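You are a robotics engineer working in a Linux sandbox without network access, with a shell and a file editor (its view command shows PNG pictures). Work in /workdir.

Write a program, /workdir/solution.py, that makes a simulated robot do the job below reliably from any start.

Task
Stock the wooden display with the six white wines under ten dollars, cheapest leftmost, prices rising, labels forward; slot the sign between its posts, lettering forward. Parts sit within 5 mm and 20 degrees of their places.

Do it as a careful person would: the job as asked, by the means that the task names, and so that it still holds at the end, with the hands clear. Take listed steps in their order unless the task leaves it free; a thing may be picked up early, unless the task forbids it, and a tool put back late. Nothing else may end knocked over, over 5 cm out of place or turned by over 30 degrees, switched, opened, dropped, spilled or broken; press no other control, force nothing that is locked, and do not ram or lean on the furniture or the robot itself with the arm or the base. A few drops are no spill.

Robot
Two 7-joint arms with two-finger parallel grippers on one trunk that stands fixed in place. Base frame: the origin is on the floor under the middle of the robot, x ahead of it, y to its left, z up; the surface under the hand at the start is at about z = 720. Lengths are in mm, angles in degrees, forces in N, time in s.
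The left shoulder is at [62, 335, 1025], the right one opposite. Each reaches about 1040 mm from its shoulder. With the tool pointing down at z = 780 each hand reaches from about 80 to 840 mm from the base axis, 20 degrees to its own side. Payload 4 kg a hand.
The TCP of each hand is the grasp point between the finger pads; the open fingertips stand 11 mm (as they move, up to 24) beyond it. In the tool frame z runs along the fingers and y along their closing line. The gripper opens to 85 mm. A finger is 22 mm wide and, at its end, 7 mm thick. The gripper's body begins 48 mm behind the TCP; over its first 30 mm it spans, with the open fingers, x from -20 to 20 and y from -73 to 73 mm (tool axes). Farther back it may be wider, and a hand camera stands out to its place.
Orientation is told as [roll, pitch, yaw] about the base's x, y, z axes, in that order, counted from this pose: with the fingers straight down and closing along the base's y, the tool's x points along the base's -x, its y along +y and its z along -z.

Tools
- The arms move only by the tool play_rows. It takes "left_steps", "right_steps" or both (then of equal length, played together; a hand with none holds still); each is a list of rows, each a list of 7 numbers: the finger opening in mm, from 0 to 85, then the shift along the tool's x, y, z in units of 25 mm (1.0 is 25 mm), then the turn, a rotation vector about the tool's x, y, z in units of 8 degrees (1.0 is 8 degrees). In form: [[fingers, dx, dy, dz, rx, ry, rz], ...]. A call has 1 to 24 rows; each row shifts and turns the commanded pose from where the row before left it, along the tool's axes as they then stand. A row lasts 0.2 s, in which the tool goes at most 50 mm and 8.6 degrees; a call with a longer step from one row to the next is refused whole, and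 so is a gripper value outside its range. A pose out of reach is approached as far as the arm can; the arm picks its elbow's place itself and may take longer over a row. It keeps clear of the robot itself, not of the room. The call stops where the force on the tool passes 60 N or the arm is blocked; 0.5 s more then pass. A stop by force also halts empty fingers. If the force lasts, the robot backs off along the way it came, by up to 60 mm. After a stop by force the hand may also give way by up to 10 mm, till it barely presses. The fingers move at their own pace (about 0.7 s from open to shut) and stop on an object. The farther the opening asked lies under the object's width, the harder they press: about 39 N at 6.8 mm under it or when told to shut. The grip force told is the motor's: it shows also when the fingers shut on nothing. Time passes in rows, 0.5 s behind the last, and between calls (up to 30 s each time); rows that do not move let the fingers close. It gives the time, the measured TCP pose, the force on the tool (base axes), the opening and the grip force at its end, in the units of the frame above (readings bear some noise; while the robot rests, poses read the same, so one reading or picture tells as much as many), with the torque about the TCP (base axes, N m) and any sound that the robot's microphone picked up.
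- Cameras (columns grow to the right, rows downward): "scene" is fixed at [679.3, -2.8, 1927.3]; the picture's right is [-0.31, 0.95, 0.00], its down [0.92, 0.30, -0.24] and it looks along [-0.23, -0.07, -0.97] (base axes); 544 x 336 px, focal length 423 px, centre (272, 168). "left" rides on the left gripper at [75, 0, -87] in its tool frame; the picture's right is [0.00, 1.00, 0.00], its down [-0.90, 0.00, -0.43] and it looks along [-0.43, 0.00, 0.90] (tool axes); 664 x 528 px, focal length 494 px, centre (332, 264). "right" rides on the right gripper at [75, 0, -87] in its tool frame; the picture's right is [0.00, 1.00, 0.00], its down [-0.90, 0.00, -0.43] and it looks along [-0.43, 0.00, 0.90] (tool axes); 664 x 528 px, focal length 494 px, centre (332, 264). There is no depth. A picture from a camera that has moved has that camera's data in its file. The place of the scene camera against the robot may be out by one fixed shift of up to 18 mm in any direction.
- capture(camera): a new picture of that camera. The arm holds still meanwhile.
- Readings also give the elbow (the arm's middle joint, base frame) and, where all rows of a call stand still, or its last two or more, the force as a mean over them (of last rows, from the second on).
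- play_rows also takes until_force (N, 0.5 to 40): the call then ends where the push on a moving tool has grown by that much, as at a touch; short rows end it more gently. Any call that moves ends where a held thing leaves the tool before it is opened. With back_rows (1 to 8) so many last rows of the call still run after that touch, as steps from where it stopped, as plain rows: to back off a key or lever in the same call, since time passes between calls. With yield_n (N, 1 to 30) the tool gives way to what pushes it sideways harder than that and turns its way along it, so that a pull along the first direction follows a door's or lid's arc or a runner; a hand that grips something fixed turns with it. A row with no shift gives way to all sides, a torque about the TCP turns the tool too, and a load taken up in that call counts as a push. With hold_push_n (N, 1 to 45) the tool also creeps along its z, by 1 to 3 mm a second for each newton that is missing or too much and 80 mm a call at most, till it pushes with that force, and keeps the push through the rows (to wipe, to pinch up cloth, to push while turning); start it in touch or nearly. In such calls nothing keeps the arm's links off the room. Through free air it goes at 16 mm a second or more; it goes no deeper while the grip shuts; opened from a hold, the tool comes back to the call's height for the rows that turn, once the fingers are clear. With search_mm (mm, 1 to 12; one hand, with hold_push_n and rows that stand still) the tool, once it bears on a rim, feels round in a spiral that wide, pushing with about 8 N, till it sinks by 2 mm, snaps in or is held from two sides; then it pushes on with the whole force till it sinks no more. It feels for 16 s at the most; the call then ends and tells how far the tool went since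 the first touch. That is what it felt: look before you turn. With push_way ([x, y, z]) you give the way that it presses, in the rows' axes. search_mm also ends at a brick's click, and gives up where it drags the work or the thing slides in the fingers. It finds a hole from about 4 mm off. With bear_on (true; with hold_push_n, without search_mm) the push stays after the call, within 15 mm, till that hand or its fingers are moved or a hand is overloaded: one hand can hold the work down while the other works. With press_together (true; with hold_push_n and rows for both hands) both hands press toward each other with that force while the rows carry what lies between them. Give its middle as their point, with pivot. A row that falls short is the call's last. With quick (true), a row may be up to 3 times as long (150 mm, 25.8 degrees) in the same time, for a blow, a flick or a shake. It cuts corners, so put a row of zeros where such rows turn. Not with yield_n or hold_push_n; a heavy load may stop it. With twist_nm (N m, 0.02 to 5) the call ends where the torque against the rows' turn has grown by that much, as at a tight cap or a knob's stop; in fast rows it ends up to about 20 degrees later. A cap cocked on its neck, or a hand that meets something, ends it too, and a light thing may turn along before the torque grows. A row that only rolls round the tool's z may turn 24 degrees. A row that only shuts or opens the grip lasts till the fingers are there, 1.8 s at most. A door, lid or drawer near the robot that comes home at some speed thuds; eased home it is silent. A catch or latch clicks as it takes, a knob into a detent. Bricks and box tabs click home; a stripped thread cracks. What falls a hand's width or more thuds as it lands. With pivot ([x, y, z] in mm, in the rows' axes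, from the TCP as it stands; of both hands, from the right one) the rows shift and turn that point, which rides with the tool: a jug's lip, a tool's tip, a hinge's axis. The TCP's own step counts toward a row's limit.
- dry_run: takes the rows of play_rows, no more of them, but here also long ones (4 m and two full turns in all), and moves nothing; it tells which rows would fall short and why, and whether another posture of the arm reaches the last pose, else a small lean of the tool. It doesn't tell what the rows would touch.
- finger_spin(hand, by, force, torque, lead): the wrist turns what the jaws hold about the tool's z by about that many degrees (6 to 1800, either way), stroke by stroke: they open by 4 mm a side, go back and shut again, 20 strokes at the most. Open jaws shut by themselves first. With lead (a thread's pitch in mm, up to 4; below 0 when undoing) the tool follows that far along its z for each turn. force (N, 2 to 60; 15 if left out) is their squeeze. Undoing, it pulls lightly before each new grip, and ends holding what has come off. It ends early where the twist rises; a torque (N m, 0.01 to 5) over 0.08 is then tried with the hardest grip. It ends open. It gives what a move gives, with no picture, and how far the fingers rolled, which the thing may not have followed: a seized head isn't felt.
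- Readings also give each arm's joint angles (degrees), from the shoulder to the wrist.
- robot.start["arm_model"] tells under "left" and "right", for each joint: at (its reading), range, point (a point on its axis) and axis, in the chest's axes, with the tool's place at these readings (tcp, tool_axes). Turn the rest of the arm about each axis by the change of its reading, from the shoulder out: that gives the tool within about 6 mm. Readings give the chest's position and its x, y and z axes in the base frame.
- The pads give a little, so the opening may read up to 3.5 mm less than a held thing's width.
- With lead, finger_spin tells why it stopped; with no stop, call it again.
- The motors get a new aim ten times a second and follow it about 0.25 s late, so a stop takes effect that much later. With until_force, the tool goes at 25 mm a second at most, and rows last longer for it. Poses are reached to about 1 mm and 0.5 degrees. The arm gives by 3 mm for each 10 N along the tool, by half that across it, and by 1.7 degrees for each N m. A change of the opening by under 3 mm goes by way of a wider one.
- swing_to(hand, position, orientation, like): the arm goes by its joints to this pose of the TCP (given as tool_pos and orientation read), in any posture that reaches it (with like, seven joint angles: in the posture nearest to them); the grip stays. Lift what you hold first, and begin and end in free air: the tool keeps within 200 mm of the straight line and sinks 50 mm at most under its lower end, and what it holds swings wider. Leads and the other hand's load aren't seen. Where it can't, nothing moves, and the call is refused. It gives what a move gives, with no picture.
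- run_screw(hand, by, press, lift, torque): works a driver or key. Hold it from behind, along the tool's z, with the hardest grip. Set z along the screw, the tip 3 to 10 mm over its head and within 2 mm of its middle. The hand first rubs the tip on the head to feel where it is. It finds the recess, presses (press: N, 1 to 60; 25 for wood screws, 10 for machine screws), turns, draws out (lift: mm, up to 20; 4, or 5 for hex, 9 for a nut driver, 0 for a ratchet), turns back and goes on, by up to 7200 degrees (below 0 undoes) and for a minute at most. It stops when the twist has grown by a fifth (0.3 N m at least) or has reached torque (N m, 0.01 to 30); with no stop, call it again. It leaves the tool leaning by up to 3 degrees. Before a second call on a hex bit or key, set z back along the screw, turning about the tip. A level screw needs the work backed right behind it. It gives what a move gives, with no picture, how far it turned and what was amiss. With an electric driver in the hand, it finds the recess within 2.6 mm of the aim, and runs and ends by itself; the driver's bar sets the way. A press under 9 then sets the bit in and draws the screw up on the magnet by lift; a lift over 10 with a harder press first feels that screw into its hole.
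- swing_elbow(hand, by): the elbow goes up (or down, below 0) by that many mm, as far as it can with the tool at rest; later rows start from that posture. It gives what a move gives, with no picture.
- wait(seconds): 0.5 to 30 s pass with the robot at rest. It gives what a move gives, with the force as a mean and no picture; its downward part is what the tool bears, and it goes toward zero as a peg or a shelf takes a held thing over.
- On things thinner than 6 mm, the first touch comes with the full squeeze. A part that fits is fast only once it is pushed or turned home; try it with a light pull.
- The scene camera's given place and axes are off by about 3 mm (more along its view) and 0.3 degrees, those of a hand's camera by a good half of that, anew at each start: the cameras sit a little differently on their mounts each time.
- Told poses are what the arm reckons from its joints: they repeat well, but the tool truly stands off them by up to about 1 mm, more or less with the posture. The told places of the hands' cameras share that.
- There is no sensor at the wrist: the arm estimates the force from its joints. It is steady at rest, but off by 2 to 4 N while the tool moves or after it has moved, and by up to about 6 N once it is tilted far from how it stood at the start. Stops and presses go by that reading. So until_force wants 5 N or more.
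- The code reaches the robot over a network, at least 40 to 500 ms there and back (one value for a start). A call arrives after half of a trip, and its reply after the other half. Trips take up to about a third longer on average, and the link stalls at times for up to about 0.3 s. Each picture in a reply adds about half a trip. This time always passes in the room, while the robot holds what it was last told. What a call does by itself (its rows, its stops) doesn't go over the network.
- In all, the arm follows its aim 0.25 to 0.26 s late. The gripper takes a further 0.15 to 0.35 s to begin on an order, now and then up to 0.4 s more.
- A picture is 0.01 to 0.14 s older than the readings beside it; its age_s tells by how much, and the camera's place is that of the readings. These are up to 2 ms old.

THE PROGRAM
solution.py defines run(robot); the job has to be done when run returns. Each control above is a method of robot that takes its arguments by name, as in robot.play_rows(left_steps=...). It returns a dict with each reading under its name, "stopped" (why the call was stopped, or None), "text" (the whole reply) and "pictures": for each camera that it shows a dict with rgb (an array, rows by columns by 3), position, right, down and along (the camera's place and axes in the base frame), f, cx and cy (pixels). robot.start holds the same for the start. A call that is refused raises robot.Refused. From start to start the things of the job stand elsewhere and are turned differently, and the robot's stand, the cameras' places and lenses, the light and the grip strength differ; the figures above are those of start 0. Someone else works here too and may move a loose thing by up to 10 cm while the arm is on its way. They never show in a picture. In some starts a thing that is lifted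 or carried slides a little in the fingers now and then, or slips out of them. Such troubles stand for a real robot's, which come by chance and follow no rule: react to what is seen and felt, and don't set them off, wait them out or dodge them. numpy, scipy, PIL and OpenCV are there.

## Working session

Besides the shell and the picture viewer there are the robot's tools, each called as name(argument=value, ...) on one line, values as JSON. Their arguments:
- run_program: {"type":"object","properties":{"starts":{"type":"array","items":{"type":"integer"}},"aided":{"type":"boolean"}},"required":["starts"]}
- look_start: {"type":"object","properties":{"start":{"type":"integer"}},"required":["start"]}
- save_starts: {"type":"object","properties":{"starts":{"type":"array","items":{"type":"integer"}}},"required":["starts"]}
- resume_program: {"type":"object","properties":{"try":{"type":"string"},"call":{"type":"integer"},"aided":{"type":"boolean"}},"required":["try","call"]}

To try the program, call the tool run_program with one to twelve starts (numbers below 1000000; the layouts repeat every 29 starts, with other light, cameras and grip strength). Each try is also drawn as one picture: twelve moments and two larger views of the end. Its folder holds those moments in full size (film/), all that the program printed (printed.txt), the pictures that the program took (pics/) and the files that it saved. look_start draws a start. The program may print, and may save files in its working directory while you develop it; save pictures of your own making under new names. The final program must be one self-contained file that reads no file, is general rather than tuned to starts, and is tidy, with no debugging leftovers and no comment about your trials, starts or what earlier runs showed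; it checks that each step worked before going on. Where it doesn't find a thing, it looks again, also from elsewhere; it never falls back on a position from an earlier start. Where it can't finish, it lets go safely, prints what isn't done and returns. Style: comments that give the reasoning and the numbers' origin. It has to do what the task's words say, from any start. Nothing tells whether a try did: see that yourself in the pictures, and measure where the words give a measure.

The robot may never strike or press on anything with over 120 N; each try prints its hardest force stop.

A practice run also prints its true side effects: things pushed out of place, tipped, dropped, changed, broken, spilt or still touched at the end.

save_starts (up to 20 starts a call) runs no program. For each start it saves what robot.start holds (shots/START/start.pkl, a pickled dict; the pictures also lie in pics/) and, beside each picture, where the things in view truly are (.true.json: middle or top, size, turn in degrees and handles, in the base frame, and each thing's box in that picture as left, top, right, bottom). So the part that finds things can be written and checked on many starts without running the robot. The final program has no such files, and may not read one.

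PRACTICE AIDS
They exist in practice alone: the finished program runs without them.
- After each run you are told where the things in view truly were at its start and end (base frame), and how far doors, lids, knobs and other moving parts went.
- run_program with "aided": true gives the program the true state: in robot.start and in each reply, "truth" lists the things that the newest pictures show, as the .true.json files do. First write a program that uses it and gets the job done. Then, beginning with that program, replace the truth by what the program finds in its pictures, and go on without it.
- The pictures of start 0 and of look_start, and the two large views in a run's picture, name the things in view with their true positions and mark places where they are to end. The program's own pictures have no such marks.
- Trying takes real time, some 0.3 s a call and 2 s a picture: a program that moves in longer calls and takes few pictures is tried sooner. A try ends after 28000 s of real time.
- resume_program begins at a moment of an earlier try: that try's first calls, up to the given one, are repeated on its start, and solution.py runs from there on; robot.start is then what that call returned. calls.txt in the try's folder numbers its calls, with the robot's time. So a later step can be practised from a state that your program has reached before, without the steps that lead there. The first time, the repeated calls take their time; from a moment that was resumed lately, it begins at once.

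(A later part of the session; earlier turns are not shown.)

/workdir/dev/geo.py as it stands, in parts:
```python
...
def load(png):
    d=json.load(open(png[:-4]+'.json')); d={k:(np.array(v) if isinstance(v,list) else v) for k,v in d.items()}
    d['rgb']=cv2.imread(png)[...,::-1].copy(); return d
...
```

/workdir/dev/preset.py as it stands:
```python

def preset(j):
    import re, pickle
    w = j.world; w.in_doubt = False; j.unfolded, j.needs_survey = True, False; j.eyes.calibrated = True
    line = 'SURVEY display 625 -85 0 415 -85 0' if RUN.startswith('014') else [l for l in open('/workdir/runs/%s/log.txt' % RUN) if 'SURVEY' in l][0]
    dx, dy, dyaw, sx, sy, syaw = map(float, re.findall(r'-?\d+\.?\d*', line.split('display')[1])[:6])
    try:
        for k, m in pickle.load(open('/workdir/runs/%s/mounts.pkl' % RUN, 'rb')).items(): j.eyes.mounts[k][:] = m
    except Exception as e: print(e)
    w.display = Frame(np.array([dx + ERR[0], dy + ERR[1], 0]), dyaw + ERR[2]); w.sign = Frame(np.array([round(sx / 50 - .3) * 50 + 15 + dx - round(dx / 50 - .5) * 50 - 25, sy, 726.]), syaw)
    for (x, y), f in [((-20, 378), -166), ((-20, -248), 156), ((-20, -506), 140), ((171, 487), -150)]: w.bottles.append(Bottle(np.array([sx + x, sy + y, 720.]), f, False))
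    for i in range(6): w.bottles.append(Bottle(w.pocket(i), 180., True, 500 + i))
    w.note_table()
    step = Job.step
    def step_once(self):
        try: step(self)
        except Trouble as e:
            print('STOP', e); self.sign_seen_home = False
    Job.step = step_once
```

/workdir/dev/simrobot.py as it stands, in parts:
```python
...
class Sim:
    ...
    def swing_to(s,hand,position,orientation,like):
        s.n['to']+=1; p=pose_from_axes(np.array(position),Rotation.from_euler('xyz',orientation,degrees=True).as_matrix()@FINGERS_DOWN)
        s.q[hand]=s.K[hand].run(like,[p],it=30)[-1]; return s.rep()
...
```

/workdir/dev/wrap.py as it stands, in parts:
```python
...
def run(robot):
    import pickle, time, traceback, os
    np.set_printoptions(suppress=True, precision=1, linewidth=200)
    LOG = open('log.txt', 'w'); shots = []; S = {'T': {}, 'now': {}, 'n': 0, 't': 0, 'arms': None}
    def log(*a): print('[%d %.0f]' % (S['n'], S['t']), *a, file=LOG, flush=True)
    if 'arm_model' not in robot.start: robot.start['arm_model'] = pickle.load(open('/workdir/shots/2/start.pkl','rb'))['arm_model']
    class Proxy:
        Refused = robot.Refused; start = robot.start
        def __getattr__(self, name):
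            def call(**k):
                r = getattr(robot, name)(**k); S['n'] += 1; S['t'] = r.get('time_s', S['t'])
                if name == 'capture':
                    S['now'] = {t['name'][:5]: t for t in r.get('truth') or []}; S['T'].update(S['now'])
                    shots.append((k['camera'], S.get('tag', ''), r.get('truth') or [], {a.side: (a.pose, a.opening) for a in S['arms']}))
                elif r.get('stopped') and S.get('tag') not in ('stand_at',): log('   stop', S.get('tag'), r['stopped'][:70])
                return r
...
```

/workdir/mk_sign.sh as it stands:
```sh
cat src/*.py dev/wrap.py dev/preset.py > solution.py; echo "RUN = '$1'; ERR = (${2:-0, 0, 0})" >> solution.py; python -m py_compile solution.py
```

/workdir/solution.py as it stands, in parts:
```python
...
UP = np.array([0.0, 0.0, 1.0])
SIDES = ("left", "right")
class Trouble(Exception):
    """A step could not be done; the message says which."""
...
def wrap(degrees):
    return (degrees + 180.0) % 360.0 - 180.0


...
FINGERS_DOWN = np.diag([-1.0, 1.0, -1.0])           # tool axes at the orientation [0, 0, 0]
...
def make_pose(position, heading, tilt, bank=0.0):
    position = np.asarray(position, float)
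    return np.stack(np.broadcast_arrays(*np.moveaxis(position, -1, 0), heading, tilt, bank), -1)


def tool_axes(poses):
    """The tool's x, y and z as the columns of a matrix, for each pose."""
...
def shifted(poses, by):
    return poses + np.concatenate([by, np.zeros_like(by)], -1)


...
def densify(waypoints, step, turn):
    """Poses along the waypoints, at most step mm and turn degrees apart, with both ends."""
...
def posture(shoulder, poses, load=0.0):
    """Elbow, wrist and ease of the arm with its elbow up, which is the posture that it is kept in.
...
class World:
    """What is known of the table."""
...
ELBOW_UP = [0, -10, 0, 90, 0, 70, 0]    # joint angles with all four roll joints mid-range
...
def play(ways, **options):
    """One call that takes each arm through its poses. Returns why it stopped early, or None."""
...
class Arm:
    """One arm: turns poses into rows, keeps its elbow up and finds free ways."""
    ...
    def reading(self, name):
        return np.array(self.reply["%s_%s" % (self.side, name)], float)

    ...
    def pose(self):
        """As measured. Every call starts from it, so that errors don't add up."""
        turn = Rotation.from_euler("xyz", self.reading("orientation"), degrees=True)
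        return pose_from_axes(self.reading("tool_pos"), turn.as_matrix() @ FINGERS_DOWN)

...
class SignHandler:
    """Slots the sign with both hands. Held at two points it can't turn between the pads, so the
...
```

```bash
cd /workdir && head -75 runs/032_start5/log.txt | cut -c1-170; sed -n '308,420p' runs/032_start5/calls.txt | cut -c1-150 | head -30
```

```text
[1 532] SIGN 6 21 [array([415.,  35., 809., -90.,  33.,   0.]), array([ 415., -105.,  809.,   90.,   24.,    0.])]
[20 561]    find_sign Frame(origin=array([415.9, -84.8, 726. ]), yaw=np.float64(0.19999999999999984))
[27 578]    felt [-208.4 -169.2 -209.5  170.8] [245.6 243.6] [-0.  5.  1.  6.] [-2. -0. -0.  6.]
[31 585]    felt [ -89.  -170.3  -89.5  169.7] [20.3 21.5] [ 2.  1. -0.  6.] [-0.  2.  0.  6.]
[39 597]    felt [ -88.8 -170.6  -89.6  169.4] [20.  21.6] [ 0.  3. -0.  6.] [-0.  2.  2.  6.]
[42 602]    felt [  29.4 -165.1   28.7  174.6] [ -8.4 -23.1] [-1.  4. -0.  6.] [2. 0. 2. 6.]
[43 604]    felt [  74.8 -164.9   73.1  174.7] [ -8.7 -24. ] [-1.  3. -3.  6.] [-0.  0.  2.  6.]
[44 606]    felt [  73.4 -164.7   74.6  175. ] [ 6.3 -8.5] [-1.  3. -1.  6.] [-2.  0.  3.  6.]
[45 610]    stop feel stopped in row 12 (left hand): the force on the tool changed by as muc
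[45 610]    felt [  73.9 -167.9   73.6  171.7] [ 7.9 -9.2] [ 0.  5. -1.  6.] [-1.  2.  1.  6.]
[45 610]    enter_right (0, np.float64(166.89529722005022))
[46 611]    felt [  74.2 -167.8   74.5  171.9] [ 7.7 -6.1] [ 0.  2. -2.  6.] [-4.  2.  2.  6.]
[47 614]    stop feel stopped in row 6 (left hand): the force on the tool changed by as much
[47 614]    felt [  74.2 -167.3   75.   172.7] [8. 1.] [2. 1. 1. 6.] [-2.  2.  2.  6.]
[49 616]    felt [  73.9 -167.2   75.1  172.4] [ 7.6 -8.5] [ 0.  2. -3.  6.] [-7.  1.  1.  6.]
[50 619]    stop feel stopped in row 7 (left hand): the force on the tool changed by as much
[50 619]    felt [  75.2 -166.8   75.7  173.2] [7.1 1.4] [1. 3. 1. 7.] [-7.  0.  3.  6.]
[52 622]    felt [  75.8 -167.1   72.3  172.4] [ 7.5 -8.8] [ 1.  5. -4.  7.] [-7.  2.  3.  7.]
[53 625]    stop feel stopped in row 7 (left hand): the force on the tool changed by as much
[53 625]    felt [  75.  -167.6   74.   172.4] [7.3 1.5] [2. 0. 2. 7.] [-5.  2.  2.  6.]
[55 628]    felt [  75.8 -167.2   76.4  172.4] [ 7.6 -7.5] [-2.  1. -1.  7.] [-6.  1.  2.  7.]
[56 630]    stop feel stopped in row 7 (left hand): the force on the tool changed by as much
[56 630]    felt [  75.2 -167.    77.8  173. ] [7.  1.8] [-1.  1.  0.  7.] [-4.  1.  2.  6.]
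[58 634]    felt [  75.7 -167.3   70.8  172.3] [ 7.6 -9.1] [-0.  2. -1.  7.] [-6.  2.  4.  7.]
[59 636]    stop feel stopped in row 8 (left hand): the force on the tool changed by as much
[59 636]    felt [  75.2 -167.    71.1  172.9] [7.6 1. ] [-0.  3.  2.  7.] [-5.  2.  4.  6.]
[60 638]    raised in enter_left the sign's left corner doesn't find its slot
[60 638]    raised in insert the sign's left corner doesn't find its slot
[61 639]    felt [  76.4 -164.2   72.   175.3] [ -6.  -23.4] [ 1.  1. -3.  7.] [-6.  2. -1.  7.]
[62 640]    felt [  76.  -164.8   73.9  174.9] [-10.2 -24.9] [-1.  1. -2.  7.] [-0.  3.  2.  6.]
[63 642]    stop feel stopped in row 6 (right hand): the force on the tool changed by as muc
[63 642]    felt [  74.8 -166.7   73.7  173.2] [ -6.8 -14.9] [-1.  2.  1.  6.] [-2.  2.  1.  6.]
[65 644]    felt [  76.  -164.8   75.3  174.9] [ -8.9 -22.9] [-1. -0.  0.  6.] [-2.  2.  4.  6.]
[66 647]    felt [  74.8 -166.2   76.2  173.8] [-2.2 -5.6] [-1.  2. -0.  7.] [-4.  4.  8.  6.]
[68 649]    stop feel stopped in row 1 (right hand): the force on the tool changed by as muc
[68 649]    felt [  82.1 -164.6   71.3  174.7] [ -6.2 -24.2] [-2.  2. -5.  6.] [5. 3. 5. 6.]
[69 651]    stop feel stopped in row 4 (right hand): the force on the tool changed by as muc
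[69 651]    felt [  80.5 -165.2   72.3  174.4] [ -5.6 -19.9] [ 1.  2. -2.  6.] [3. 3. 3. 6.]
[71 653]    felt [  77.6 -163.5   76.8  176.2] [ -8.4 -24.1] [-2.  2. -1.  6.] [2. 3. 1. 6.]
[72 656]    stop feel stopped in row 7 (right hand): the force on the tool changed by as muc
[72 656]    felt [  78.3 -165.7   77.   174.2] [ -3.9 -12.2] [-3.  3. -1.  6.] [3. 2. 2. 6.]
[74 658]    felt [  70.8 -164.5   69.5  175.1] [ -8.4 -24.3] [-0.  2. -2.  6.] [ 3.  2. -0.  6.]
[75 661]    felt [  72.7 -164.6   71.4  175. ] [ 6.5 -9.4] [-2.  2.  0.  6.] [6. 2. 3. 6.]
[76 665]    stop feel stopped in row 17 (left hand): the force on the tool changed by as muc
[76 665]    felt [  73.7 -171.7   71.6  167.9] [ 8.3 -8.2] [-1.  4.  0.  6.] [2. 3. 1. 6.]
[76 665]    enter_right (-3, np.float64(170.66564933913207))
[77 666]    felt [  73.  -171.9   71.7  167.8] [ 8.5 -6.8] [-3.  2. -1.  6.] [3. 3. 1. 6.]
[78 668]    stop feel stopped in row 7 (left hand): the force on the tool changed by as much
[78 668]    felt [  72.7 -171.    71.9  168.9] [ 6.8 -1.6] [-2.  3.  1.  6.] [4. 2. 1. 6.]
[80 671]    felt [  72.7 -171.1   72.7  168.5] [ 7.2 -8. ] [-4.  2. -1.  6.] [7. 2. 1. 6.]
[81 673]    felt [  72.7 -170.4   74.5  169.6] [8.7 7. ] [ 0.  1. -1.  6.] [7. 2. 2. 6.]
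[81 673]    enter_left [-3, -1.5]
[82 677]    stop feel stopped in row 15 (right hand): the force on the tool changed by as mu
[82 677]    felt [  73.9 -170.6   75.7  169.4] [22.9 26.6] [4. 1. 0. 6.] [5. 3. 2. 6.]
[83 680]    felt [  73.9 -171.    75.5  169. ] [51.1 54. ] [3. 2. 6. 6.] [9. 3. 8. 6.]
[84 682]    felt [  74.  -170.9   75.6  169.1] [51.6 54. ] [ 5.  4. 12.  6.] [10.  3. 15.  6.]
[85 683]    felt [  74.1 -170.7   75.8  169.3] [53.1 53.7] [ 4.  4. 15.  6.] [12.  4. 21.  6.]
[85 683]    insert None
[87 690]    felt [  70.7 -169.5   74.4  170.4] [21.6 13.2] [ 2.  3. -1. 85.] [ 1.  2.  1. 85.]
[99 718]    find_lettering (array([ 700.,  -88., 1048.]), np.float64(0.0))
[99 718] SEEN True {'name': 'chalkboard sign', 'centre': [701.0, -85.0, 1092.0], 'size': [340.0, 6.0, 95.0], 'yaw': -90.0, 'tilt': 0, 'foot_top_z': [1045.0, 1140.0]}
[103 728] cpu 10
308 531.9 s swing_to
309 533.2 s play_rows
310 534.4 s play_rows
311 535.8 s play_rows
312 537.3 s play_rows
313 539.0 s swing_elbow
314 540.9 s play_rows
315 543.1 s swing_elbow
316 544.0 s play_rows
317 545.3 s swing_elbow
318 546.2 s play_rows
319 551.7 s swing_to
320 554.4 s play_rows
321 555.5 s swing_elbow
322 557.4 s play_rows
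323 560.1 s swing_elbow
324 561.0 s play_rows
325 561.3 s capture
326 561.6 s capture
327 562.0 s capture
328 566.7 s play_rows
329 568.1 s swing_elbow
330 569.0 s play_rows
331 572.8 s play_rows
332 574.9 s play_rows
333 577.0 s play_rows
334 578.4 s swing_elbow
335 580.7 s play_rows
336 582.1 s swing_elbow
337 583.8 s play_rows
```

```bash
cd /workdir && cat src/*.py > solution.py && cat >> solution.py <<'E'
def run(robot):
    s = robot.start
    np.set_printoptions(suppress=True, precision=1, linewidth=200)
    print(s.get('text', '')[:1200])
    import pickle
    s['arm_model'] = m = pickle.load(open('/workdir/shots/5/start.pkl','rb'))['arm_model']
    print(m['right']['range'])
    w = World()
    for side in SIDES:
        a = Arm(robot, side, w)
        print(side, a.pose, posture(a.shoulder, a.pose), a.reading('elbow'))
E
ls shots | tr '\n' ' '
```

```text
0 1 10 11 12 13 14 15 16 17 18 19 2 3 4 5 6 7 8 9 
```

resume_program(try="032_start5", call=373, aided=true)

```text
start 5: the program ran to its end; ended at 645 s after 0 calls; force stops 0; side effects: deal sign is still touched; picture: runs/033_start5/film.png
truly, at the start (base frame, mm): pinot gris bottle middle [382.0, 415.0, 868.0], turned 165.0 degrees; riesling bottle middle [795.0, -506.0, 868.0], turned 110.0 degrees; chenin blanc bottle middle [624.0, -471.0, 868.0], turned 69.0 degrees; chardonnay bottle middle [491.0, -64.0, 868.0], turned 12.0 degrees; sauvignon blanc bottle middle [521.0, 153.0, 868.0], turned 128.0 degrees; viognier bottle middle [496.0, -471.0, 868.0], turned -9.0 degrees; chalkboard sign middle [415.0, -85.0, 773.0], turned -90.0 degrees; gamay bottle middle [390.0, -591.0, 868.0], turned -130.0 degrees; merlot bottle middle [389.0, 293.0, 868.0], turned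 -76.0 degrees; muscadet bottle middle [389.0, -333.0, 868.0], turned -114.0 degrees; semillon bottle middle [580.0, 402.0, 868.0], turned -60.0 degrees
truly, at the end (base frame, mm): pinot gris bottle middle [618.0, 139.0, 886.0], turned -90.0 degrees; riesling bottle middle [621.0, 51.0, 886.0], turned -89.0 degrees; chenin blanc bottle middle [618.0, -42.0, 886.0], turned -89.0 degrees; chardonnay bottle middle [621.0, -131.0, 886.0], turned -90.0 degrees; sauvignon blanc bottle middle [619.0, -222.0, 886.0], turned -89.0 degrees; viognier bottle middle [620.0, -308.0, 886.0], turned -90.0 degrees; chalkboard sign middle [700.0, -81.0, 1147.0], turned -89.0 degrees
time_s: 645.0
left_tool_pos: [695.2, 39.8, 1183.8]
left_orientation: [-10.3, 52.8, 82.6]
left_ft_force: [0.1, 0.5, -0.6]
left_torque: [-0.22, -0.02, -0.51]
left_finger_gap: 6.0
left_gripper_force: 25.1
left_joint angles: [169.6, -49.9, 134.4, 36.0, -15.7, 81.3, 75.8]
left_elbow: [377.1, 372.0, 1299.1]
right_tool_pos: [695.8, -101.5, 1182.3]
right_orientation: [9.2, 46.2, -82.4]
right_ft_force: [3.4, 3.1, 4.3]
right_torque: [-0.32, 0.36, 0.01]
right_finger_gap: 6.0
right_gripper_force: 25.1
right_joint angles: [-0.9, 48.6, -5.3, 24.9, -42.8, 96.7, 82.3]
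right_elbow: [375.1, -339.9, 1304.2]
left joints allow a turn about the tool's z of: [110.0, -250.0]
right joints allow a turn about the tool's z of: [260.0, -90.0]
chest position: [0.0, 0.1, 1024.8]
chest axes: [[1.0, 0.0, 0.0], [0.0, 1.0, 0.0], [0.0, 0.0, 1.0]]
stopped in row 5 (right hand): the force on the tool changed by as much as was asked; the commanded pose now lies on the row's line, as far along as the tool got
[[-175.0, 175.0], [-126.0, 126.0], [-175.0, 175.0], [2.0, 145.0], [-175.0, 175.0], [-117.0, 117.0], [-175.0, 175.0]]
left [ 695.2   39.8 1183.8  -89.2   53.2    6.2] (array([ 362.5,  311.7, 1316.4]), array([ 671.6,  287.5, 1367.9]), np.float64(20.428250702972186)) [ 377.1  372.  1299.1]
right [ 695.8 -101.5 1182.3   90.9   46.6   -6.4] (array([ 376.8, -330. , 1297.2]), array([ 675.9, -326.6, 1393.8]), np.float64(8.434025271302446)) [ 375.1 -339.9 1304.2]
```

```bash
cd /workdir && cat src/*.py > solution.py && cat >> solution.py <<'E'
def run(robot):
    s = robot.start
    np.set_printoptions(suppress=True, precision=1, linewidth=200)
    import pickle
    s['arm_model'] = m = pickle.load(open('/workdir/shots/5/start.pkl','rb'))['arm_model']
    w = World()
    arms = [Arm(robot, side, w) for side in SIDES]
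    def show(t): print(t, *[np.r_[a.pose, a.reading('ft_force'), a.reading('finger_gap')] for a in arms], arms[0].reply.get('stopped'))
    def go(dz, n=3):
        play({a: densify([a.pose, shifted(a.pose, dz * UP)], abs(dz) / n + 1e-3, 5)[1:] if dz else [a.pose, a.pose] for a in arms}); show('dz %s' % dz)
    for a in arms: a.opening = 0
    show('start')
    go(0); go(-3); go(-3); go(0); go(3); go(3)
    for a in arms: a.opening = 85
    go(0); go(0); go(20, 5); go(20, 5)
E
grep -n "" runs/032_start5/calls.txt | sed -n '388,396p'
```

```text
388:388 673.0 s play_rows
389:389 676.8 s play_rows
390:390 680.5 s play_rows
391:391 681.9 s play_rows
392:392 683.2 s play_rows
393:393 686.2 s play_rows
394:394 689.9 s play_rows
395:395 691.4 s play_rows
396:396 694.2 s swing_elbow
```

resume_program(try="032_start5", call=391, aided=true)

```text
start 5: the program ran to its end; ended at 692 s after 10 calls; force stops 0; side effects: none; picture: runs/034_start5/film.png
truly, at the start (base frame, mm): pinot gris bottle middle [382.0, 415.0, 868.0], turned 165.0 degrees; riesling bottle middle [795.0, -506.0, 868.0], turned 110.0 degrees; chenin blanc bottle middle [624.0, -471.0, 868.0], turned 69.0 degrees; chardonnay bottle middle [491.0, -64.0, 868.0], turned 12.0 degrees; sauvignon blanc bottle middle [521.0, 153.0, 868.0], turned 128.0 degrees; viognier bottle middle [496.0, -471.0, 868.0], turned -9.0 degrees; chalkboard sign middle [415.0, -85.0, 773.0], turned -90.0 degrees; gamay bottle middle [390.0, -591.0, 868.0], turned -130.0 degrees; merlot bottle middle [389.0, 293.0, 868.0], turned -76.0 degrees; muscadet bottle middle [389.0, -333.0, 868.0], turned -114.0 degrees; semillon bottle middle [580.0, 402.0, 868.0], turned -60.0 degrees
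truly, at the end (base frame, mm): pinot gris bottle middle [618.0, 139.0, 886.0], turned -90.0 degrees; riesling bottle middle [621.0, 51.0, 886.0], turned -89.0 degrees; chenin blanc bottle middle [618.0, -42.0, 886.0], turned -89.0 degrees; chardonnay bottle middle [621.0, -131.0, 886.0], turned -90.0 degrees; sauvignon blanc bottle middle [619.0, -222.0, 886.0], turned -89.0 degrees; viognier bottle middle [620.0, -308.0, 886.0], turned -90.0 degrees; chalkboard sign middle [701.0, -59.0, 908.0], turned -180.0 degrees
start [ 698.1   37.7 1175.5  -90.9   50.9    1.1    1.4    0.5    3.3    6. ] [ 696.9 -101.9 1156.5   89.3   48.3   -1.3    6.2    2.4    4.7    6. ] None
dz 0 [ 698.1   37.6 1175.5  -90.9   50.9    1.1    1.5    0.2    3.     6. ] [ 696.9 -101.9 1156.5   89.3   48.3   -1.3    5.7    2.4    4.6    6. ] None
dz -3 [ 698.3   37.3 1175.3  -91.    50.6    0.9    0.7   -1.5    6.2    6.4] [ 696.8 -101.9 1155.6   89.3   48.6   -1.3    7.7    1.9    6.9    6. ] None
dz -3 [ 698.    36.6 1174.8  -91.1   50.4    1.     1.4   -1.7    8.8    6.4] [ 696.8 -102.5 1153.7   89.3   48.7   -1.4    7.3    2.7    8.4    6. ] None
dz 0 [ 697.9   36.6 1174.8  -91.    50.4    1.     1.3   -1.5    9.1    6.4] [ 696.8 -102.5 1153.6   89.3   48.7   -1.4    7.5    2.7    8.4    6. ] None
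dz 3 [ 698.2   36.6 1174.8  -91.    50.4    0.8    1.2   -2.1    5.5    6.4] [ 697.  -102.4 1153.6   89.3   48.6   -1.1    6.7    3.1    5.     6. ] None
dz 3 [ 698.2   36.7 1174.8  -91.1   50.5    0.8    1.6   -2.5    1.7    6.4] [ 697.  -102.3 1153.7   89.2   48.4   -1.1    7.2    2.5    2.3    6.4] None
dz 0 [ 700.    36.3 1175.4  -90.8   50.3    1.1    0.5    3.5    0.6   85.1] [ 698.1 -102.2 1154.1   89.4   48.6   -1.1    2.     2.7    1.9   84.9] None
dz 0 [ 700.    36.4 1175.4  -90.8   50.3    1.1    0.6    3.5    0.5   85.1] [ 698.1 -102.2 1154.1   89.4   48.6   -1.1    1.7    2.5    1.5   84.9] None
dz 20 [ 695.2   39.6 1178.3  -91.    50.4    0.8    1.8    3.8   -0.2   85.1] [ 696.  -102.5 1167.    88.9   48.1   -0.6    0.9    1.7    1.    84.9] None
dz 20 [ 694.1   39.9 1185.9  -90.9   50.4    0.9    1.3    2.3   -1.7   85.1] [ 696.  -102.6 1178.9   88.9   48.1   -0.6    0.3    0.9    2.4   84.9] None
```

```bash
cd /workdir && cat src/*.py > solution.py && cat >> solution.py <<'E'
def run(robot):
    s = robot.start
    np.set_printoptions(suppress=True, precision=1, linewidth=200)
    import pickle
    s['arm_model'] = m = pickle.load(open('/workdir/shots/5/start.pkl','rb'))['arm_model']
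    w = World()
    arms = [Arm(robot, side, w) for side in SIDES]
    def show(t): print(t, *[np.r_[a.pose[:3], a.reading('ft_force')[2], a.reading('joint angles').round()] for a in arms], [l for l in arms[0].reply['text'].split('\n') if ':' not in l[:24]], arms[0].reply['time_s'])
    def go(dz, n=3):
        play({a: densify([a.pose, shifted(a.pose, dz * UP)], abs(dz) / n + 1e-3, 5)[1:] if dz else [a.pose, a.pose] for a in arms}); show('dz %s' % dz)
    for a in arms: a.opening = 0
    go(0); go(20, 5); go(0); go(10, 5); go(-10, 5)
    for a in arms: a.opening = 85
    go(0); go(20, 5); go(0); go(-20, 5); go(20, 5)
E

```

```text
(no output)
```

resume_program(try="032_start5", call=391, aided=true)

```text
start 5: the program ran to its end; ended at 693 s after 10 calls; force stops 0; side effects: none; picture: runs/035_start5/film.png
truly, at the start (base frame, mm): pinot gris bottle middle [382.0, 415.0, 868.0], turned 165.0 degrees; riesling bottle middle [795.0, -506.0, 868.0], turned 110.0 degrees; chenin blanc bottle middle [624.0, -471.0, 868.0], turned 69.0 degrees; chardonnay bottle middle [491.0, -64.0, 868.0], turned 12.0 degrees; sauvignon blanc bottle middle [521.0, 153.0, 868.0], turned 128.0 degrees; viognier bottle middle [496.0, -471.0, 868.0], turned -9.0 degrees; chalkboard sign middle [415.0, -85.0, 773.0], turned -90.0 degrees; gamay bottle middle [390.0, -591.0, 868.0], turned -130.0 degrees; merlot bottle middle [389.0, 293.0, 868.0], turned -76.0 degrees; muscadet bottle middle [389.0, -333.0, 868.0], turned -114.0 degrees; semillon bottle middle [580.0, 402.0, 868.0], turned -60.0 degrees
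truly, at the end (base frame, mm): pinot gris bottle middle [618.0, 139.0, 886.0], turned -90.0 degrees; riesling bottle middle [621.0, 51.0, 886.0], turned -89.0 degrees; chenin blanc bottle middle [618.0, -42.0, 886.0], turned -89.0 degrees; chardonnay bottle middle [621.0, -131.0, 886.0], turned -90.0 degrees; sauvignon blanc bottle middle [619.0, -222.0, 886.0], turned -89.0 degrees; viognier bottle middle [620.0, -308.0, 886.0], turned -90.0 degrees; chalkboard sign middle [892.0, -30.0, 723.0], turned -156.0 degrees
100.8 1163.1   -2.3   -2.    51.    -7.    24.   -43.    98.    78. ] ["left joints allow a turn about the tool's z of: [110.0, -240.0]", "right joints allow a turn about the tool's z of: [250.0, -100.0]"] 679.7
dz 10 [ 695.    39.7 1190.6    3.4  176.   -60.   100.    14.    22.    98.    63. ] [ 693.6  -99.9 1173.    -1.4   -1.    52.    -7.    20.   -42.   100.    76. ] ["left joints allow a turn about the tool's z of: [0.0, 0.0]", "right joints allow a turn about the tool's z of: [250.0, -100.0]"] 681.4
dz -10 [ 696.1   40.1 1181.8    2.5  175.   -61.    99.    18.    22.    96.    63. ] [ 693.9  -99.4 1164.2    0.    -1.    51.    -7.    24.   -42.    98.    78. ] ["left joints allow a turn about the tool's z of: [110.0, -240.0]", "right joints allow a turn about the tool's z of: [250.0, -100.0]"] 683.1
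dz 0 [ 696.    40.6 1180.7    0.2  176.   -61.   100.    15.    23.    97.    64. ] [ 693.9  -99.5 1163.8    2.1   -2.    51.    -7.    24.   -42.    98.    78. ] ["left joints allow a turn about the tool's z of: [110.0, -240.0]", "right joints allow a turn about the tool's z of: [250.0, -100.0]"] 686.8
dz 20 [ 692.7   40.9 1189.7    0.   175.   -60.    99.    17.    23.    96.    63. ] [ 695.  -102.9 1182.2    1.7   -1.    52.    -8.    18.   -43.   101.    74. ] ['left hand out of reach, approached as far as the arm can: row 4 (row 4: joint 1 at its end (1 is at the shoulder); short by 6.0 mm and 0.0 degrees)', "left joints allow a turn about the tool's z of: [110.0, -240.0]", "right joints allow a turn about the tool's z of: [250.0, -100.0]"] 688.4
dz 0 [ 692.8   40.8 1189.5    0.1  175.   -60.    99.    17.    23.    96.    63. ] [ 695.1 -103.1 1182.2    1.4   -2.    52.    -8.    18.   -43.   101.    74. ] ["left joints allow a turn about the tool's z of: [110.0, -240.0]", "right joints allow a turn about the tool's z of: [250.0, -100.0]"] 689.5
dz -20 [ 692.6   41.3 1169.5    1.1  170.   -60.    98.    26.    22.    90.    62. ] [ 695.9 -102.9 1162.5    1.3   -2.    51.    -8.    26.   -42.    97.    78. ] ["left joints allow a turn about the tool's z of: [120.0, -240.0]", "right joints allow a turn about the tool's z of: [250.0, -100.0]"] 691.2
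dz 20 [ 692.5   40.8 1189.     0.7  174.   -60.    99.    18.    23.    96.    62. ] [ 695.6 -102.1 1182.2    0.6   -1.    53.    -8.    17.   -42.   102.    74. ] ["left joints allow a turn about the tool's z of: [110.0, -240.0]", "right joints allow a turn about the tool's z of: [250.0, -100.0]"] 693.0
```

```bash
cd /workdir && python - <<'E'
p='dev/wrap.py'; s=open(p).read()
s=s.replace("""S['t'] = r.get('time_s', S['t'])
""","""S['t'] = r.get('time_s', S['t'])
                print(S['n'], name, S.get('tag'), *[np.r_[r[a + '_tool_pos'], r[a + '_joint angles']].round().astype(int) for a in SIDES if a + '_tool_pos' in r], [l[:150] for l in r.get('text', '').split('\\n') if 'reach' in l], file=JOINTS, flush=True)
""")
s=s.replace("LOG = open('log.txt', 'w');","LOG = open('log.txt', 'w'); JOINTS = open('joints.txt', 'w');")
open(p,'w').write(s)
E
sh mk_sign.sh 014_start5 && cat >> solution.py <<'E'
def _t(self): raise Trouble('enough')
SignHandler.take = _t
E
```

```text
(no output)
```

resume_program(try="014_start5", call=307, aided=true)

```text
start 5: the program ran to its end; ended at 587 s after 28 calls; force stops 0; side effects: none; picture: runs/036_start5/film.png
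truly, at the start (base frame, mm): pinot gris bottle middle [382.0, 415.0, 868.0], turned 165.0 degrees; riesling bottle middle [795.0, -506.0, 868.0], turned 110.0 degrees; chenin blanc bottle middle [624.0, -471.0, 868.0], turned 69.0 degrees; chardonnay bottle middle [491.0, -64.0, 868.0], turned 12.0 degrees; sauvignon blanc bottle middle [521.0, 153.0, 868.0], turned 128.0 degrees; viognier bottle middle [496.0, -471.0, 868.0], turned -9.0 degrees; chalkboard sign middle [415.0, -85.0, 773.0], turned -90.0 degrees; gamay bottle middle [390.0, -591.0, 868.0], turned -130.0 degrees; merlot bottle middle [389.0, 293.0, 868.0], turned -76.0 degrees; muscadet bottle middle [389.0, -333.0, 868.0], turned -114.0 degrees; semillon bottle middle [580.0, 402.0, 868.0], turned -60.0 degrees
truly, at the end (base frame, mm): pinot gris bottle middle [618.0, 139.0, 886.0], turned -90.0 degrees; riesling bottle middle [621.0, 51.0, 886.0], turned -89.0 degrees; chenin blanc bottle middle [618.0, -42.0, 886.0], turned -89.0 degrees; chardonnay bottle middle [621.0, -131.0, 886.0], turned -90.0 degrees; sauvignon blanc bottle middle [619.0, -222.0, 886.0], turned -89.0 degrees; viognier bottle middle [620.0, -308.0, 886.0], turned -90.0 degrees; chalkboard sign middle [415.0, -85.0, 773.0], turned -90.0 degrees; merlot bottle middle [389.0, 293.0, 868.0], turned -76.0 degrees; gamay bottle middle [390.0, -591.0, 868.0], turned -130.0 degrees; muscadet bottle middle [389.0, -333.0, 868.0], turned -114.0 degrees; semillon bottle middle [580.0, 402.0, 868.0], turned -60.0 degrees
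[Errno 2] No such file or directory: '/workdir/runs/014_start5/mounts.pkl'
STOP enough
Not done: the sign isn't slotted.
[1 532] SIGN 6 21 [array([415.,  35., 809., -90.,  33.,   0.]), array([ 415., -105.,  809.,   90.,   24.,    0.])]
[19 565]    raised in run enough
```

```bash
cd /workdir && cat runs/036_start5/joints.txt | cut -c1-200; cat src/35_views.py
```

```text
1 swing_to None [ 451  332 1250   45   -9   37   80    8   82   -7] [ 450 -468 1250 -107    3  -82   74   -8   83   25] []
2 play_rows run [ 442  268 1155   50  -12   37  101    3   62   10] [ 450 -467 1250 -107    3  -82   74   -8   83   25] []
3 play_rows run [ 436  226 1095   58  -11   46  111   -5   51   29] [ 450 -467 1250 -107    3  -82   74   -8   83   25] []
4 play_rows run [ 430  183 1029   90   -9   78  120  -16   41   52] [ 450 -468 1250 -107    3  -82   74   -8   83   25] []
5 play_rows run [424 140 966 127 -23 106 123  -4  30  55] [ 450 -468 1250 -107    3  -82   74   -8   83   25] []
6 swing_elbow run [424 141 966 134 -16 119 124 -22  32  72] [ 450 -467 1250 -107    3  -82   74   -8   83   25] ['left hand out of reach, approached as far as the arm can: row 1']
7 play_rows run [417  98 904 148 -31 125 123 -11  25  77] [ 450 -468 1250 -107    3  -82   74   -8   83   25] []
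8 swing_elbow run [418  98 905 171 -23 158 122 -43  35 108] [ 450 -468 1250 -107    3  -82   74   -8   83   25] ['left hand out of reach, approached as far as the arm can: row 1']
9 play_rows run [415  76 871 168 -31 150 121 -37  29 109] [ 450 -468 1250 -107    3  -82   74   -8   83   25] []
10 swing_elbow run [415  76 871 174 -29 158 121 -44  32 116] [ 450 -468 1250 -107    3  -82   74   -8   83   25] ['left hand out of reach, approached as far as the arm can: row 1']
11 play_rows run [415  76 872 172 -30 156 121 -42  31 114] [ 450 -468 1250 -107    3  -82   74   -8   83   25] []
12 swing_to run [415  76 872 172 -30 156 121 -42  31 114] [ 450 -468 1250 -104    2  -77   74   -9   84   26] []
13 play_rows run [415  76 872 172 -30 156 121 -42  31 114] [ 410 -257 1050  -78   -5  -63  115  -35   61   83] []
14 play_rows run [415  76 872 172 -30 156 121 -42  31 114] [ 415 -135  877  -25   34  -50  117    6   31   67] []
15 swing_elbow run [415  76 872 172 -30 156 121 -42  31 114] [ 416 -135  878   -8   26  -25  118  -23   34   94] ['right hand out of reach, approached as far as the arm can: row 1']
16 play_rows run [415  76 872 172 -30 156 121 -42  31 114] [ 415 -136  877   -8   26  -25  118  -23   34   95] []
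17 play_rows run [415  76 872 172 -30 156 121 -42  31 114] [ 415 -136  877   -8   26  -25  118  -23   34   95] []
18 play_rows run [415 117 935 156 -22 143 118 -30  42 102] [ 415 -136  877   -8   26  -25  118  -23   34   95] []
19 play_rows run [415 117 935 156 -22 143 118 -30  42 103] [ 414 -165  945  -13   18  -25  113  -22   48   94] []
20 play_rows None [ 424  171 1013  144   -5  143  118  -34   50   88] [ 414 -165  945  -13   18  -25  113  -22   48   94] []
21 play_rows None [ 439  261 1145  133   12  148  103  -27   69   50] [ 414 -165  945  -13   18  -25  113  -22   48   94] []
22 swing_elbow None [ 439  260 1145  133   12  148  103  -27   69   50] [ 414 -165  945  -13   18  -25  113  -22   48   94] ['left hand out of reach, approached as far as the arm can: row 1']
23 play_rows None [ 450  332 1250  124   10  142   81  -14   83   16] [ 414 -165  945  -13   18  -25  113  -22   48   94] []
24 swing_elbow None [ 450  332 1250  166    6  174   80   -4   81    7] [ 414 -165  945  -13   18  -25  113  -22   48   94] ['left hand out of reach, approached as far as the arm can: row 1']
25 play_rows None [ 450  332 1250  166    6  174   80   -4   81    7] [ 414 -165  945  -13   18  -25  113  -22   48   94] []
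26 swing_to None [ 450  332 1250    0   -6    1   80    0   81    1] [ 414 -165  945  -13   18  -25  113  -22   48   94] []
27 play_rows None [ 450  332 1250    0   -6    1   79    0   82    1] [ 435 -343 1123  -29   -3  -10  100  -23   70   62] []
28 play_rows None [ 450  332 1250    0   -6    1   80    0   81    1] [ 451 -468 1250  -34   -1   -6   75  -12   84   27] []


# ---------------------------------------------------------------------------------------------
# Where to look from
# ---------------------------------------------------------------------------------------------

# Views of the whole table for either arm: the camera's x, its distance outward from the display's
# middle, its height, its heading (outward) and its slant. They overlap widely, and the headings
# differ, so that the cameras' mounting errors can be told from the things' places.
SURVEY = [(470, 130, 1390, -20, 5), (320, 60, 1490, -45, 10), (520, 150, 1370, -75, 8),
          (590, 240, 1490, 5, 20), (570, 360, 1490, 10, 10), (370, 450, 1490, 15, 10),
          (380, 430, 1410, -15, 0), (380, 270, 1480, 0, 5)]
TAG_MIDDLE = (43.5, 158.0)              # the price: out from the bottle's axis, and over its foot
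TAG_LEAN = 8.5                          # degrees that a tag leans back against the shoulder
FOCAL = 490.0                           # pixels, about, for either hand's camera


def tag_frame(foot, facing):
    """Middle of the price on a tag, with the tag's right, its up and its normal."""
    lean = np.radians(TAG_LEAN)
    out, right = level(facing), level(facing + 90)
    normal = out * np.cos(lean) + UP * np.sin(lean)
    return foot + TAG_MIDDLE[0] * out + TAG_MIDDLE[1] * UP, right, np.cross(normal, right), normal


def in_sight(obstacles, eyes, points):
    """Whether nothing stands between each eye and its point."""
    eyes, points = np.broadcast_arrays(eyes, points)
    steps = np.arange(8.0, 330.0, 12.0)[:, None]
    steps = np.minimum(steps, norm(eyes - points)[..., None, None])
    along = points[..., None, :] + steps * unit(eyes - points)[..., None, :]
    return obstacles.room(along, 0.0) > 0


def random_views(point, nearest, farthest):
    """Poses, with their cameras' places, that have the point in the picture's upper part, which
    the fingers leave free."""
    low, high = [-180, -10, 5, -0.5, nearest], [180, 95, CAMERA_SQUINT, 0.5, farthest]
    heading, tilt, squint, aside, distance = np.random.default_rng(0).uniform(low, high, (40000, 5)).T
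    poses = make_pose(point, heading, tilt)
    sight = unit(np.stack([-np.tan(np.radians(squint)), aside, np.ones_like(aside)], -1))
    eyes = point - distance[:, None] * np.einsum("nij,nj->ni", tool_axes(poses), sight)
    poses[:, :3] = eyes - tool_axes(poses) @ CAMERA_IN_TOOL
    return poses, eyes


def ranked_views(arm, poses, sharpness, obstacles):
    """(worth, arm, pose) of the free ones: sharp, roomy, easy and near home is best."""
    room, ease = arm.margins(poses, obstacles, OPEN)
    worth = (np.minimum(sharpness, 1.5) + np.minimum(room, 60) / 150 + np.minimum(ease, 20) / 100
             - norm(poses[:, :4] - arm.home()[:4]) / 2000)
    return [(worth[k], arm, poses[k]) for k in np.argsort(-worth) if room[k] > 25 and ease[k] > 3]


def tag_views(world, arms, bottle, foot, facing):
    """Views of the tag of a bottle so stood, the best first. Prices read from 0.45 pixels a mm."""
    middle, right, up, normal = tag_frame(foot, facing)
    poses, eyes = random_views(middle, 170, 450)
    sharpness = FOCAL * (unit(eyes - middle) @ normal) / np.maximum(norm(eyes - middle), 220)
    things = world.obstacles(without=bottle)
    found = []
    for arm in arms:
        good = np.flatnonzero((sharpness > 0.5) & (posture(arm.shoulder, poses)[2] > 3))
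        for end in (-17, 17):
            good = good[in_sight(things, eyes[good], middle + end * right - 8 * up)]
        obstacles = arm.obstacles(bottle, arm.other.home())
        obstacles.cylinders = np.vstack([obstacles.cylinders, Bottle(foot).cylinders()])
        found += ranked_views(arm, poses[good], sharpness[good], obstacles)
    return sorted(found, key=lambda view: -view[0])


def slot_views(world, arms):
    """Views of the whole sign between its posts, from its front, the best first."""
    corners = world.sign.at(0, [-175, 175] * 2, np.repeat([0, SIGN_HEIGHT], 2))
    middle = corners.mean(0)
    poses, eyes = random_views(middle, 300, 650)
    x, y, z = np.moveaxis((corners - eyes[:, None]) @ tool_axes(poses), -1, 0)
    squint = np.degrees(np.arctan2(-x, z))
    framed = ((squint > 0) & (squint < 32) & (abs(y) < 0.6 * np.hypot(x, z))).all(-1)
    sharpness = FOCAL * (unit(middle - eyes) @ level(world.sign.yaw)) / norm(middle - eyes)
    found = []
    for arm in arms:
        good = framed & (sharpness > 0.3) & (posture(arm.shoulder, poses)[2] > 3)
        obstacles = arm.obstacles(other_at=arm.other.home())
        found += ranked_views(arm, poses[good], np.minimum(sharpness[good], 0.9), obstacles)
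    return sorted(found, key=lambda view: -view[0])
```

```bash
cd /workdir && cat src/*.py > solution.py && cat >> solution.py <<'E'
def run(robot):
    s = robot.start
    np.set_printoptions(suppress=True, precision=0, linewidth=200)
    import pickle
    s['arm_model'] = m = pickle.load(open('/workdir/shots/5/start.pkl','rb'))['arm_model']
    w = World()
    arms = [Arm(robot, side, w) for side in SIDES]
    def swing(a, pose, like):
        o = Rotation.from_matrix(tool_axes(pose) @ FINGERS_DOWN).as_euler("xyz", True)
        try:
            a.reply = robot.swing_to(hand=a.side, position=pose[:3].tolist(), orientation=o.tolist(), like=like)
            print(a.side, pose[:3], like, '->', a.reading('joint angles'), a.reply['time_s'])
        except robot.Refused as e: print('refused', e)
    L, R = arms
    print(L.reading('joint angles'), R.reading('joint angles'))
    home = make_pose([450, -468, 1250], 0, 25)
    wound = [-107, 3, -82, 74, -8, 83, 25]
    for k in range(3): swing(R, home, ELBOW_UP)
    for k in range(2):
        swing(R, home, wound); swing(R, home, [-27, -3, 0, 74, -11, 83, 25])
    for k in range(2):
        swing(R, home, [150, 3, 170, 74, -11, 83, 25]); swing(R, home, [-27, -3, 0, 74, -11, 83, 25])
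    home2 = make_pose([560, -468, 1230], 0, 25)
    for k in range(2):
        swing(R, home, wound); swing(R, home2, ELBOW_UP)
    for k in range(2):
        swing(R, home, [-170, 3, -150, 74, -11, 83, 25]); swing(R, home2, [-20, 12, 0, 70, -8, 75, 18])
E

```

```text
(no output)
```

resume_program(try="014_start5", call=307, aided=true)

```text
start 5: the program ran to its end; ended at 628 s after 19 calls; force stops 0; side effects: none; picture: runs/037_start5/film.png
truly, at the start (base frame, mm): pinot gris bottle middle [382.0, 415.0, 868.0], turned 165.0 degrees; riesling bottle middle [795.0, -506.0, 868.0], turned 110.0 degrees; chenin blanc bottle middle [624.0, -471.0, 868.0], turned 69.0 degrees; chardonnay bottle middle [491.0, -64.0, 868.0], turned 12.0 degrees; sauvignon blanc bottle middle [521.0, 153.0, 868.0], turned 128.0 degrees; viognier bottle middle [496.0, -471.0, 868.0], turned -9.0 degrees; chalkboard sign middle [415.0, -85.0, 773.0], turned -90.0 degrees; gamay bottle middle [390.0, -591.0, 868.0], turned -130.0 degrees; merlot bottle middle [389.0, 293.0, 868.0], turned -76.0 degrees; muscadet bottle middle [389.0, -333.0, 868.0], turned -114.0 degrees; semillon bottle middle [580.0, 402.0, 868.0], turned -60.0 degrees
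truly, at the end (base frame, mm): pinot gris bottle middle [618.0, 139.0, 886.0], turned -90.0 degrees; riesling bottle middle [621.0, 51.0, 886.0], turned -89.0 degrees; chenin blanc bottle middle [618.0, -42.0, 886.0], turned -89.0 degrees; chardonnay bottle middle [621.0, -131.0, 886.0], turned -90.0 degrees; sauvignon blanc bottle middle [619.0, -222.0, 886.0], turned -89.0 degrees; viognier bottle middle [620.0, -308.0, 886.0], turned -90.0 degrees; chalkboard sign middle [415.0, -85.0, 773.0], turned -90.0 degrees; merlot bottle middle [389.0, 293.0, 868.0], turned -76.0 degrees; semillon bottle middle [580.0, 402.0, 868.0], turned -60.0 degrees; gamay bottle middle [390.0, -591.0, 868.0], turned -130.0 degrees
[45. -9. 37. 80.  8. 82. -7.] [-143.    0. -112.   75.  -12.   84.   30.]
right [ 450. -468. 1250.] [0, -10, 0, 90, 0, 70, 0] -> [-107.    3.  -82.   74.   -8.   83.   25.] 525.6
right [ 450. -468. 1250.] [0, -10, 0, 90, 0, 70, 0] -> [-106.    1.  -77.   74.  -11.   83.   28.] 531.0
right [ 450. -468. 1250.] [0, -10, 0, 90, 0, 70, 0] -> [-103.    2.  -77.   74.   -9.   84.   26.] 536.3
right [ 450. -468. 1250.] [-107, 3, -82, 74, -8, 83, 25] -> [-105.    0.  -76.   74.  -12.   83.   28.] 537.3
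right [ 450. -468. 1250.] [-27, -3, 0, 74, -11, 83, 25] -> [-98.   1. -70.  74. -11.  84.  28.] 541.7
right [ 450. -468. 1250.] [-107, 3, -82, 74, -8, 83, 25] -> [-98.   1. -70.  74. -11.  84.  28.] 543.0
right [ 450. -468. 1250.] [-27, -3, 0, 74, -11, 83, 25] -> [-98.   1. -70.  74. -11.  84.  28.] 547.0
right [ 450. -468. 1250.] [150, 3, 170, 74, -11, 83, 25] -> [126.   2. 160.  76. -14.  85.  32.] 558.4
right [ 450. -468. 1250.] [-27, -3, 0, 74, -11, 83, 25] -> [-16.  -2.  11.  76. -11.  84.  27.] 566.3
right [ 450. -468. 1250.] [150, 3, 170, 74, -11, 83, 25] -> [121.   2. 155.  76. -15.  85.  33.] 574.1
right [ 450. -468. 1250.] [-27, -3, 0, 74, -11, 83, 25] -> [-17.  -2.  11.  76. -11.  84.  27.] 581.8
right [ 450. -468. 1250.] [-107, 3, -82, 74, -8, 83, 25] -> [-49.  -1. -20.  75. -12.  84.  28.] 586.6
right [ 560. -468. 1230.] [0, -10, 0, 90, 0, 70, 0] -> [ -7.  12.  19.  65. -14.  81.  24.] 589.5
right [ 450. -468. 1250.] [-107, 3, -82, 74, -8, 83, 25] -> [-102.    1.  -74.   74.  -10.   84.   27.] 594.8
right [ 560. -468. 1230.] [0, -10, 0, 90, 0, 70, 0] -> [ -7.  12.  19.  65. -14.  81.  24.] 600.0
right [ 450. -468. 1250.] [-170, 3, -150, 74, -11, 83, 25] -> [-148.   -0. -116.   74.  -14.   84.   31.] 608.0
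right [ 560. -468. 1230.] [-20, 12, 0, 70, -8, 75, 18] -> [-22.  12.  -2.  64.  -8.  80.  20.] 614.6
right [ 450. -468. 1250.] [-170, 3, -150, 74, -11, 83, 25] -> [-145.   -0. -113.   74.  -13.   84.   30.] 621.9
right [ 560. -468. 1230.] [-20, 12, 0, 70, -8, 75, 18] -> [-22.  12.  -1.  64.  -9.  80.  21.] 628.3
```

```bash
cd /workdir && cat runs/037_start5/printed.txt
```

```text
[45. -9. 37. 80.  8. 82. -7.] [-143.    0. -112.   75.  -12.   84.   30.]
right [ 450. -468. 1250.] [0, -10, 0, 90, 0, 70, 0] -> [-107.    3.  -82.   74.   -8.   83.   25.] 525.6
right [ 450. -468. 1250.] [0, -10, 0, 90, 0, 70, 0] -> [-106.    1.  -77.   74.  -11.   83.   28.] 531.0
right [ 450. -468. 1250.] [0, -10, 0, 90, 0, 70, 0] -> [-103.    2.  -77.   74.   -9.   84.   26.] 536.3
right [ 450. -468. 1250.] [-107, 3, -82, 74, -8, 83, 25] -> [-105.    0.  -76.   74.  -12.   83.   28.] 537.3
right [ 450. -468. 1250.] [-27, -3, 0, 74, -11, 83, 25] -> [-98.   1. -70.  74. -11.  84.  28.] 541.7
right [ 450. -468. 1250.] [-107, 3, -82, 74, -8, 83, 25] -> [-98.   1. -70.  74. -11.  84.  28.] 543.0
right [ 450. -468. 1250.] [-27, -3, 0, 74, -11, 83, 25] -> [-98.   1. -70.  74. -11.  84.  28.] 547.0
right [ 450. -468. 1250.] [150, 3, 170, 74, -11, 83, 25] -> [126.   2. 160.  76. -14.  85.  32.] 558.4
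right [ 450. -468. 1250.] [-27, -3, 0, 74, -11, 83, 25] -> [-16.  -2.  11.  76. -11.  84.  27.] 566.3
right [ 450. -468. 1250.] [150, 3, 170, 74, -11, 83, 25] -> [121.   2. 155.  76. -15.  85.  33.] 574.1
right [ 450. -468. 1250.] [-27, -3, 0, 74, -11, 83, 25] -> [-17.  -2.  11.  76. -11.  84.  27.] 581.8
right [ 450. -468. 1250.] [-107, 3, -82, 74, -8, 83, 25] -> [-49.  -1. -20.  75. -12.  84.  28.] 586.6
right [ 560. -468. 1230.] [0, -10, 0, 90, 0, 70, 0] -> [ -7.  12.  19.  65. -14.  81.  24.] 589.5
right [ 450. -468. 1250.] [-107, 3, -82, 74, -8, 83, 25] -> [-102.    1.  -74.   74.  -10.   84.   27.] 594.8
right [ 560. -468. 1230.] [0, -10, 0, 90, 0, 70, 0] -> [ -7.  12.  19.  65. -14.  81.  24.] 600.0
right [ 450. -468. 1250.] [-170, 3, -150, 74, -11, 83, 25] -> [-148.   -0. -116.   74.  -14.   84.   31.] 608.0
right [ 560. -468. 1230.] [-20, 12, 0, 70, -8, 75, 18] -> [-22.  12.  -2.  64.  -8.  80.  20.] 614.6
right [ 450. -468. 1250.] [-170, 3, -150, 74, -11, 83, 25] -> [-145.   -0. -113.   74.  -13.   84.   30.] 621.9
right [ 560. -468. 1230.] [-20, 12, 0, 70, -8, 75, 18] -> [-22.  12.  -1.  64.  -9.  80.  21.] 628.3
```

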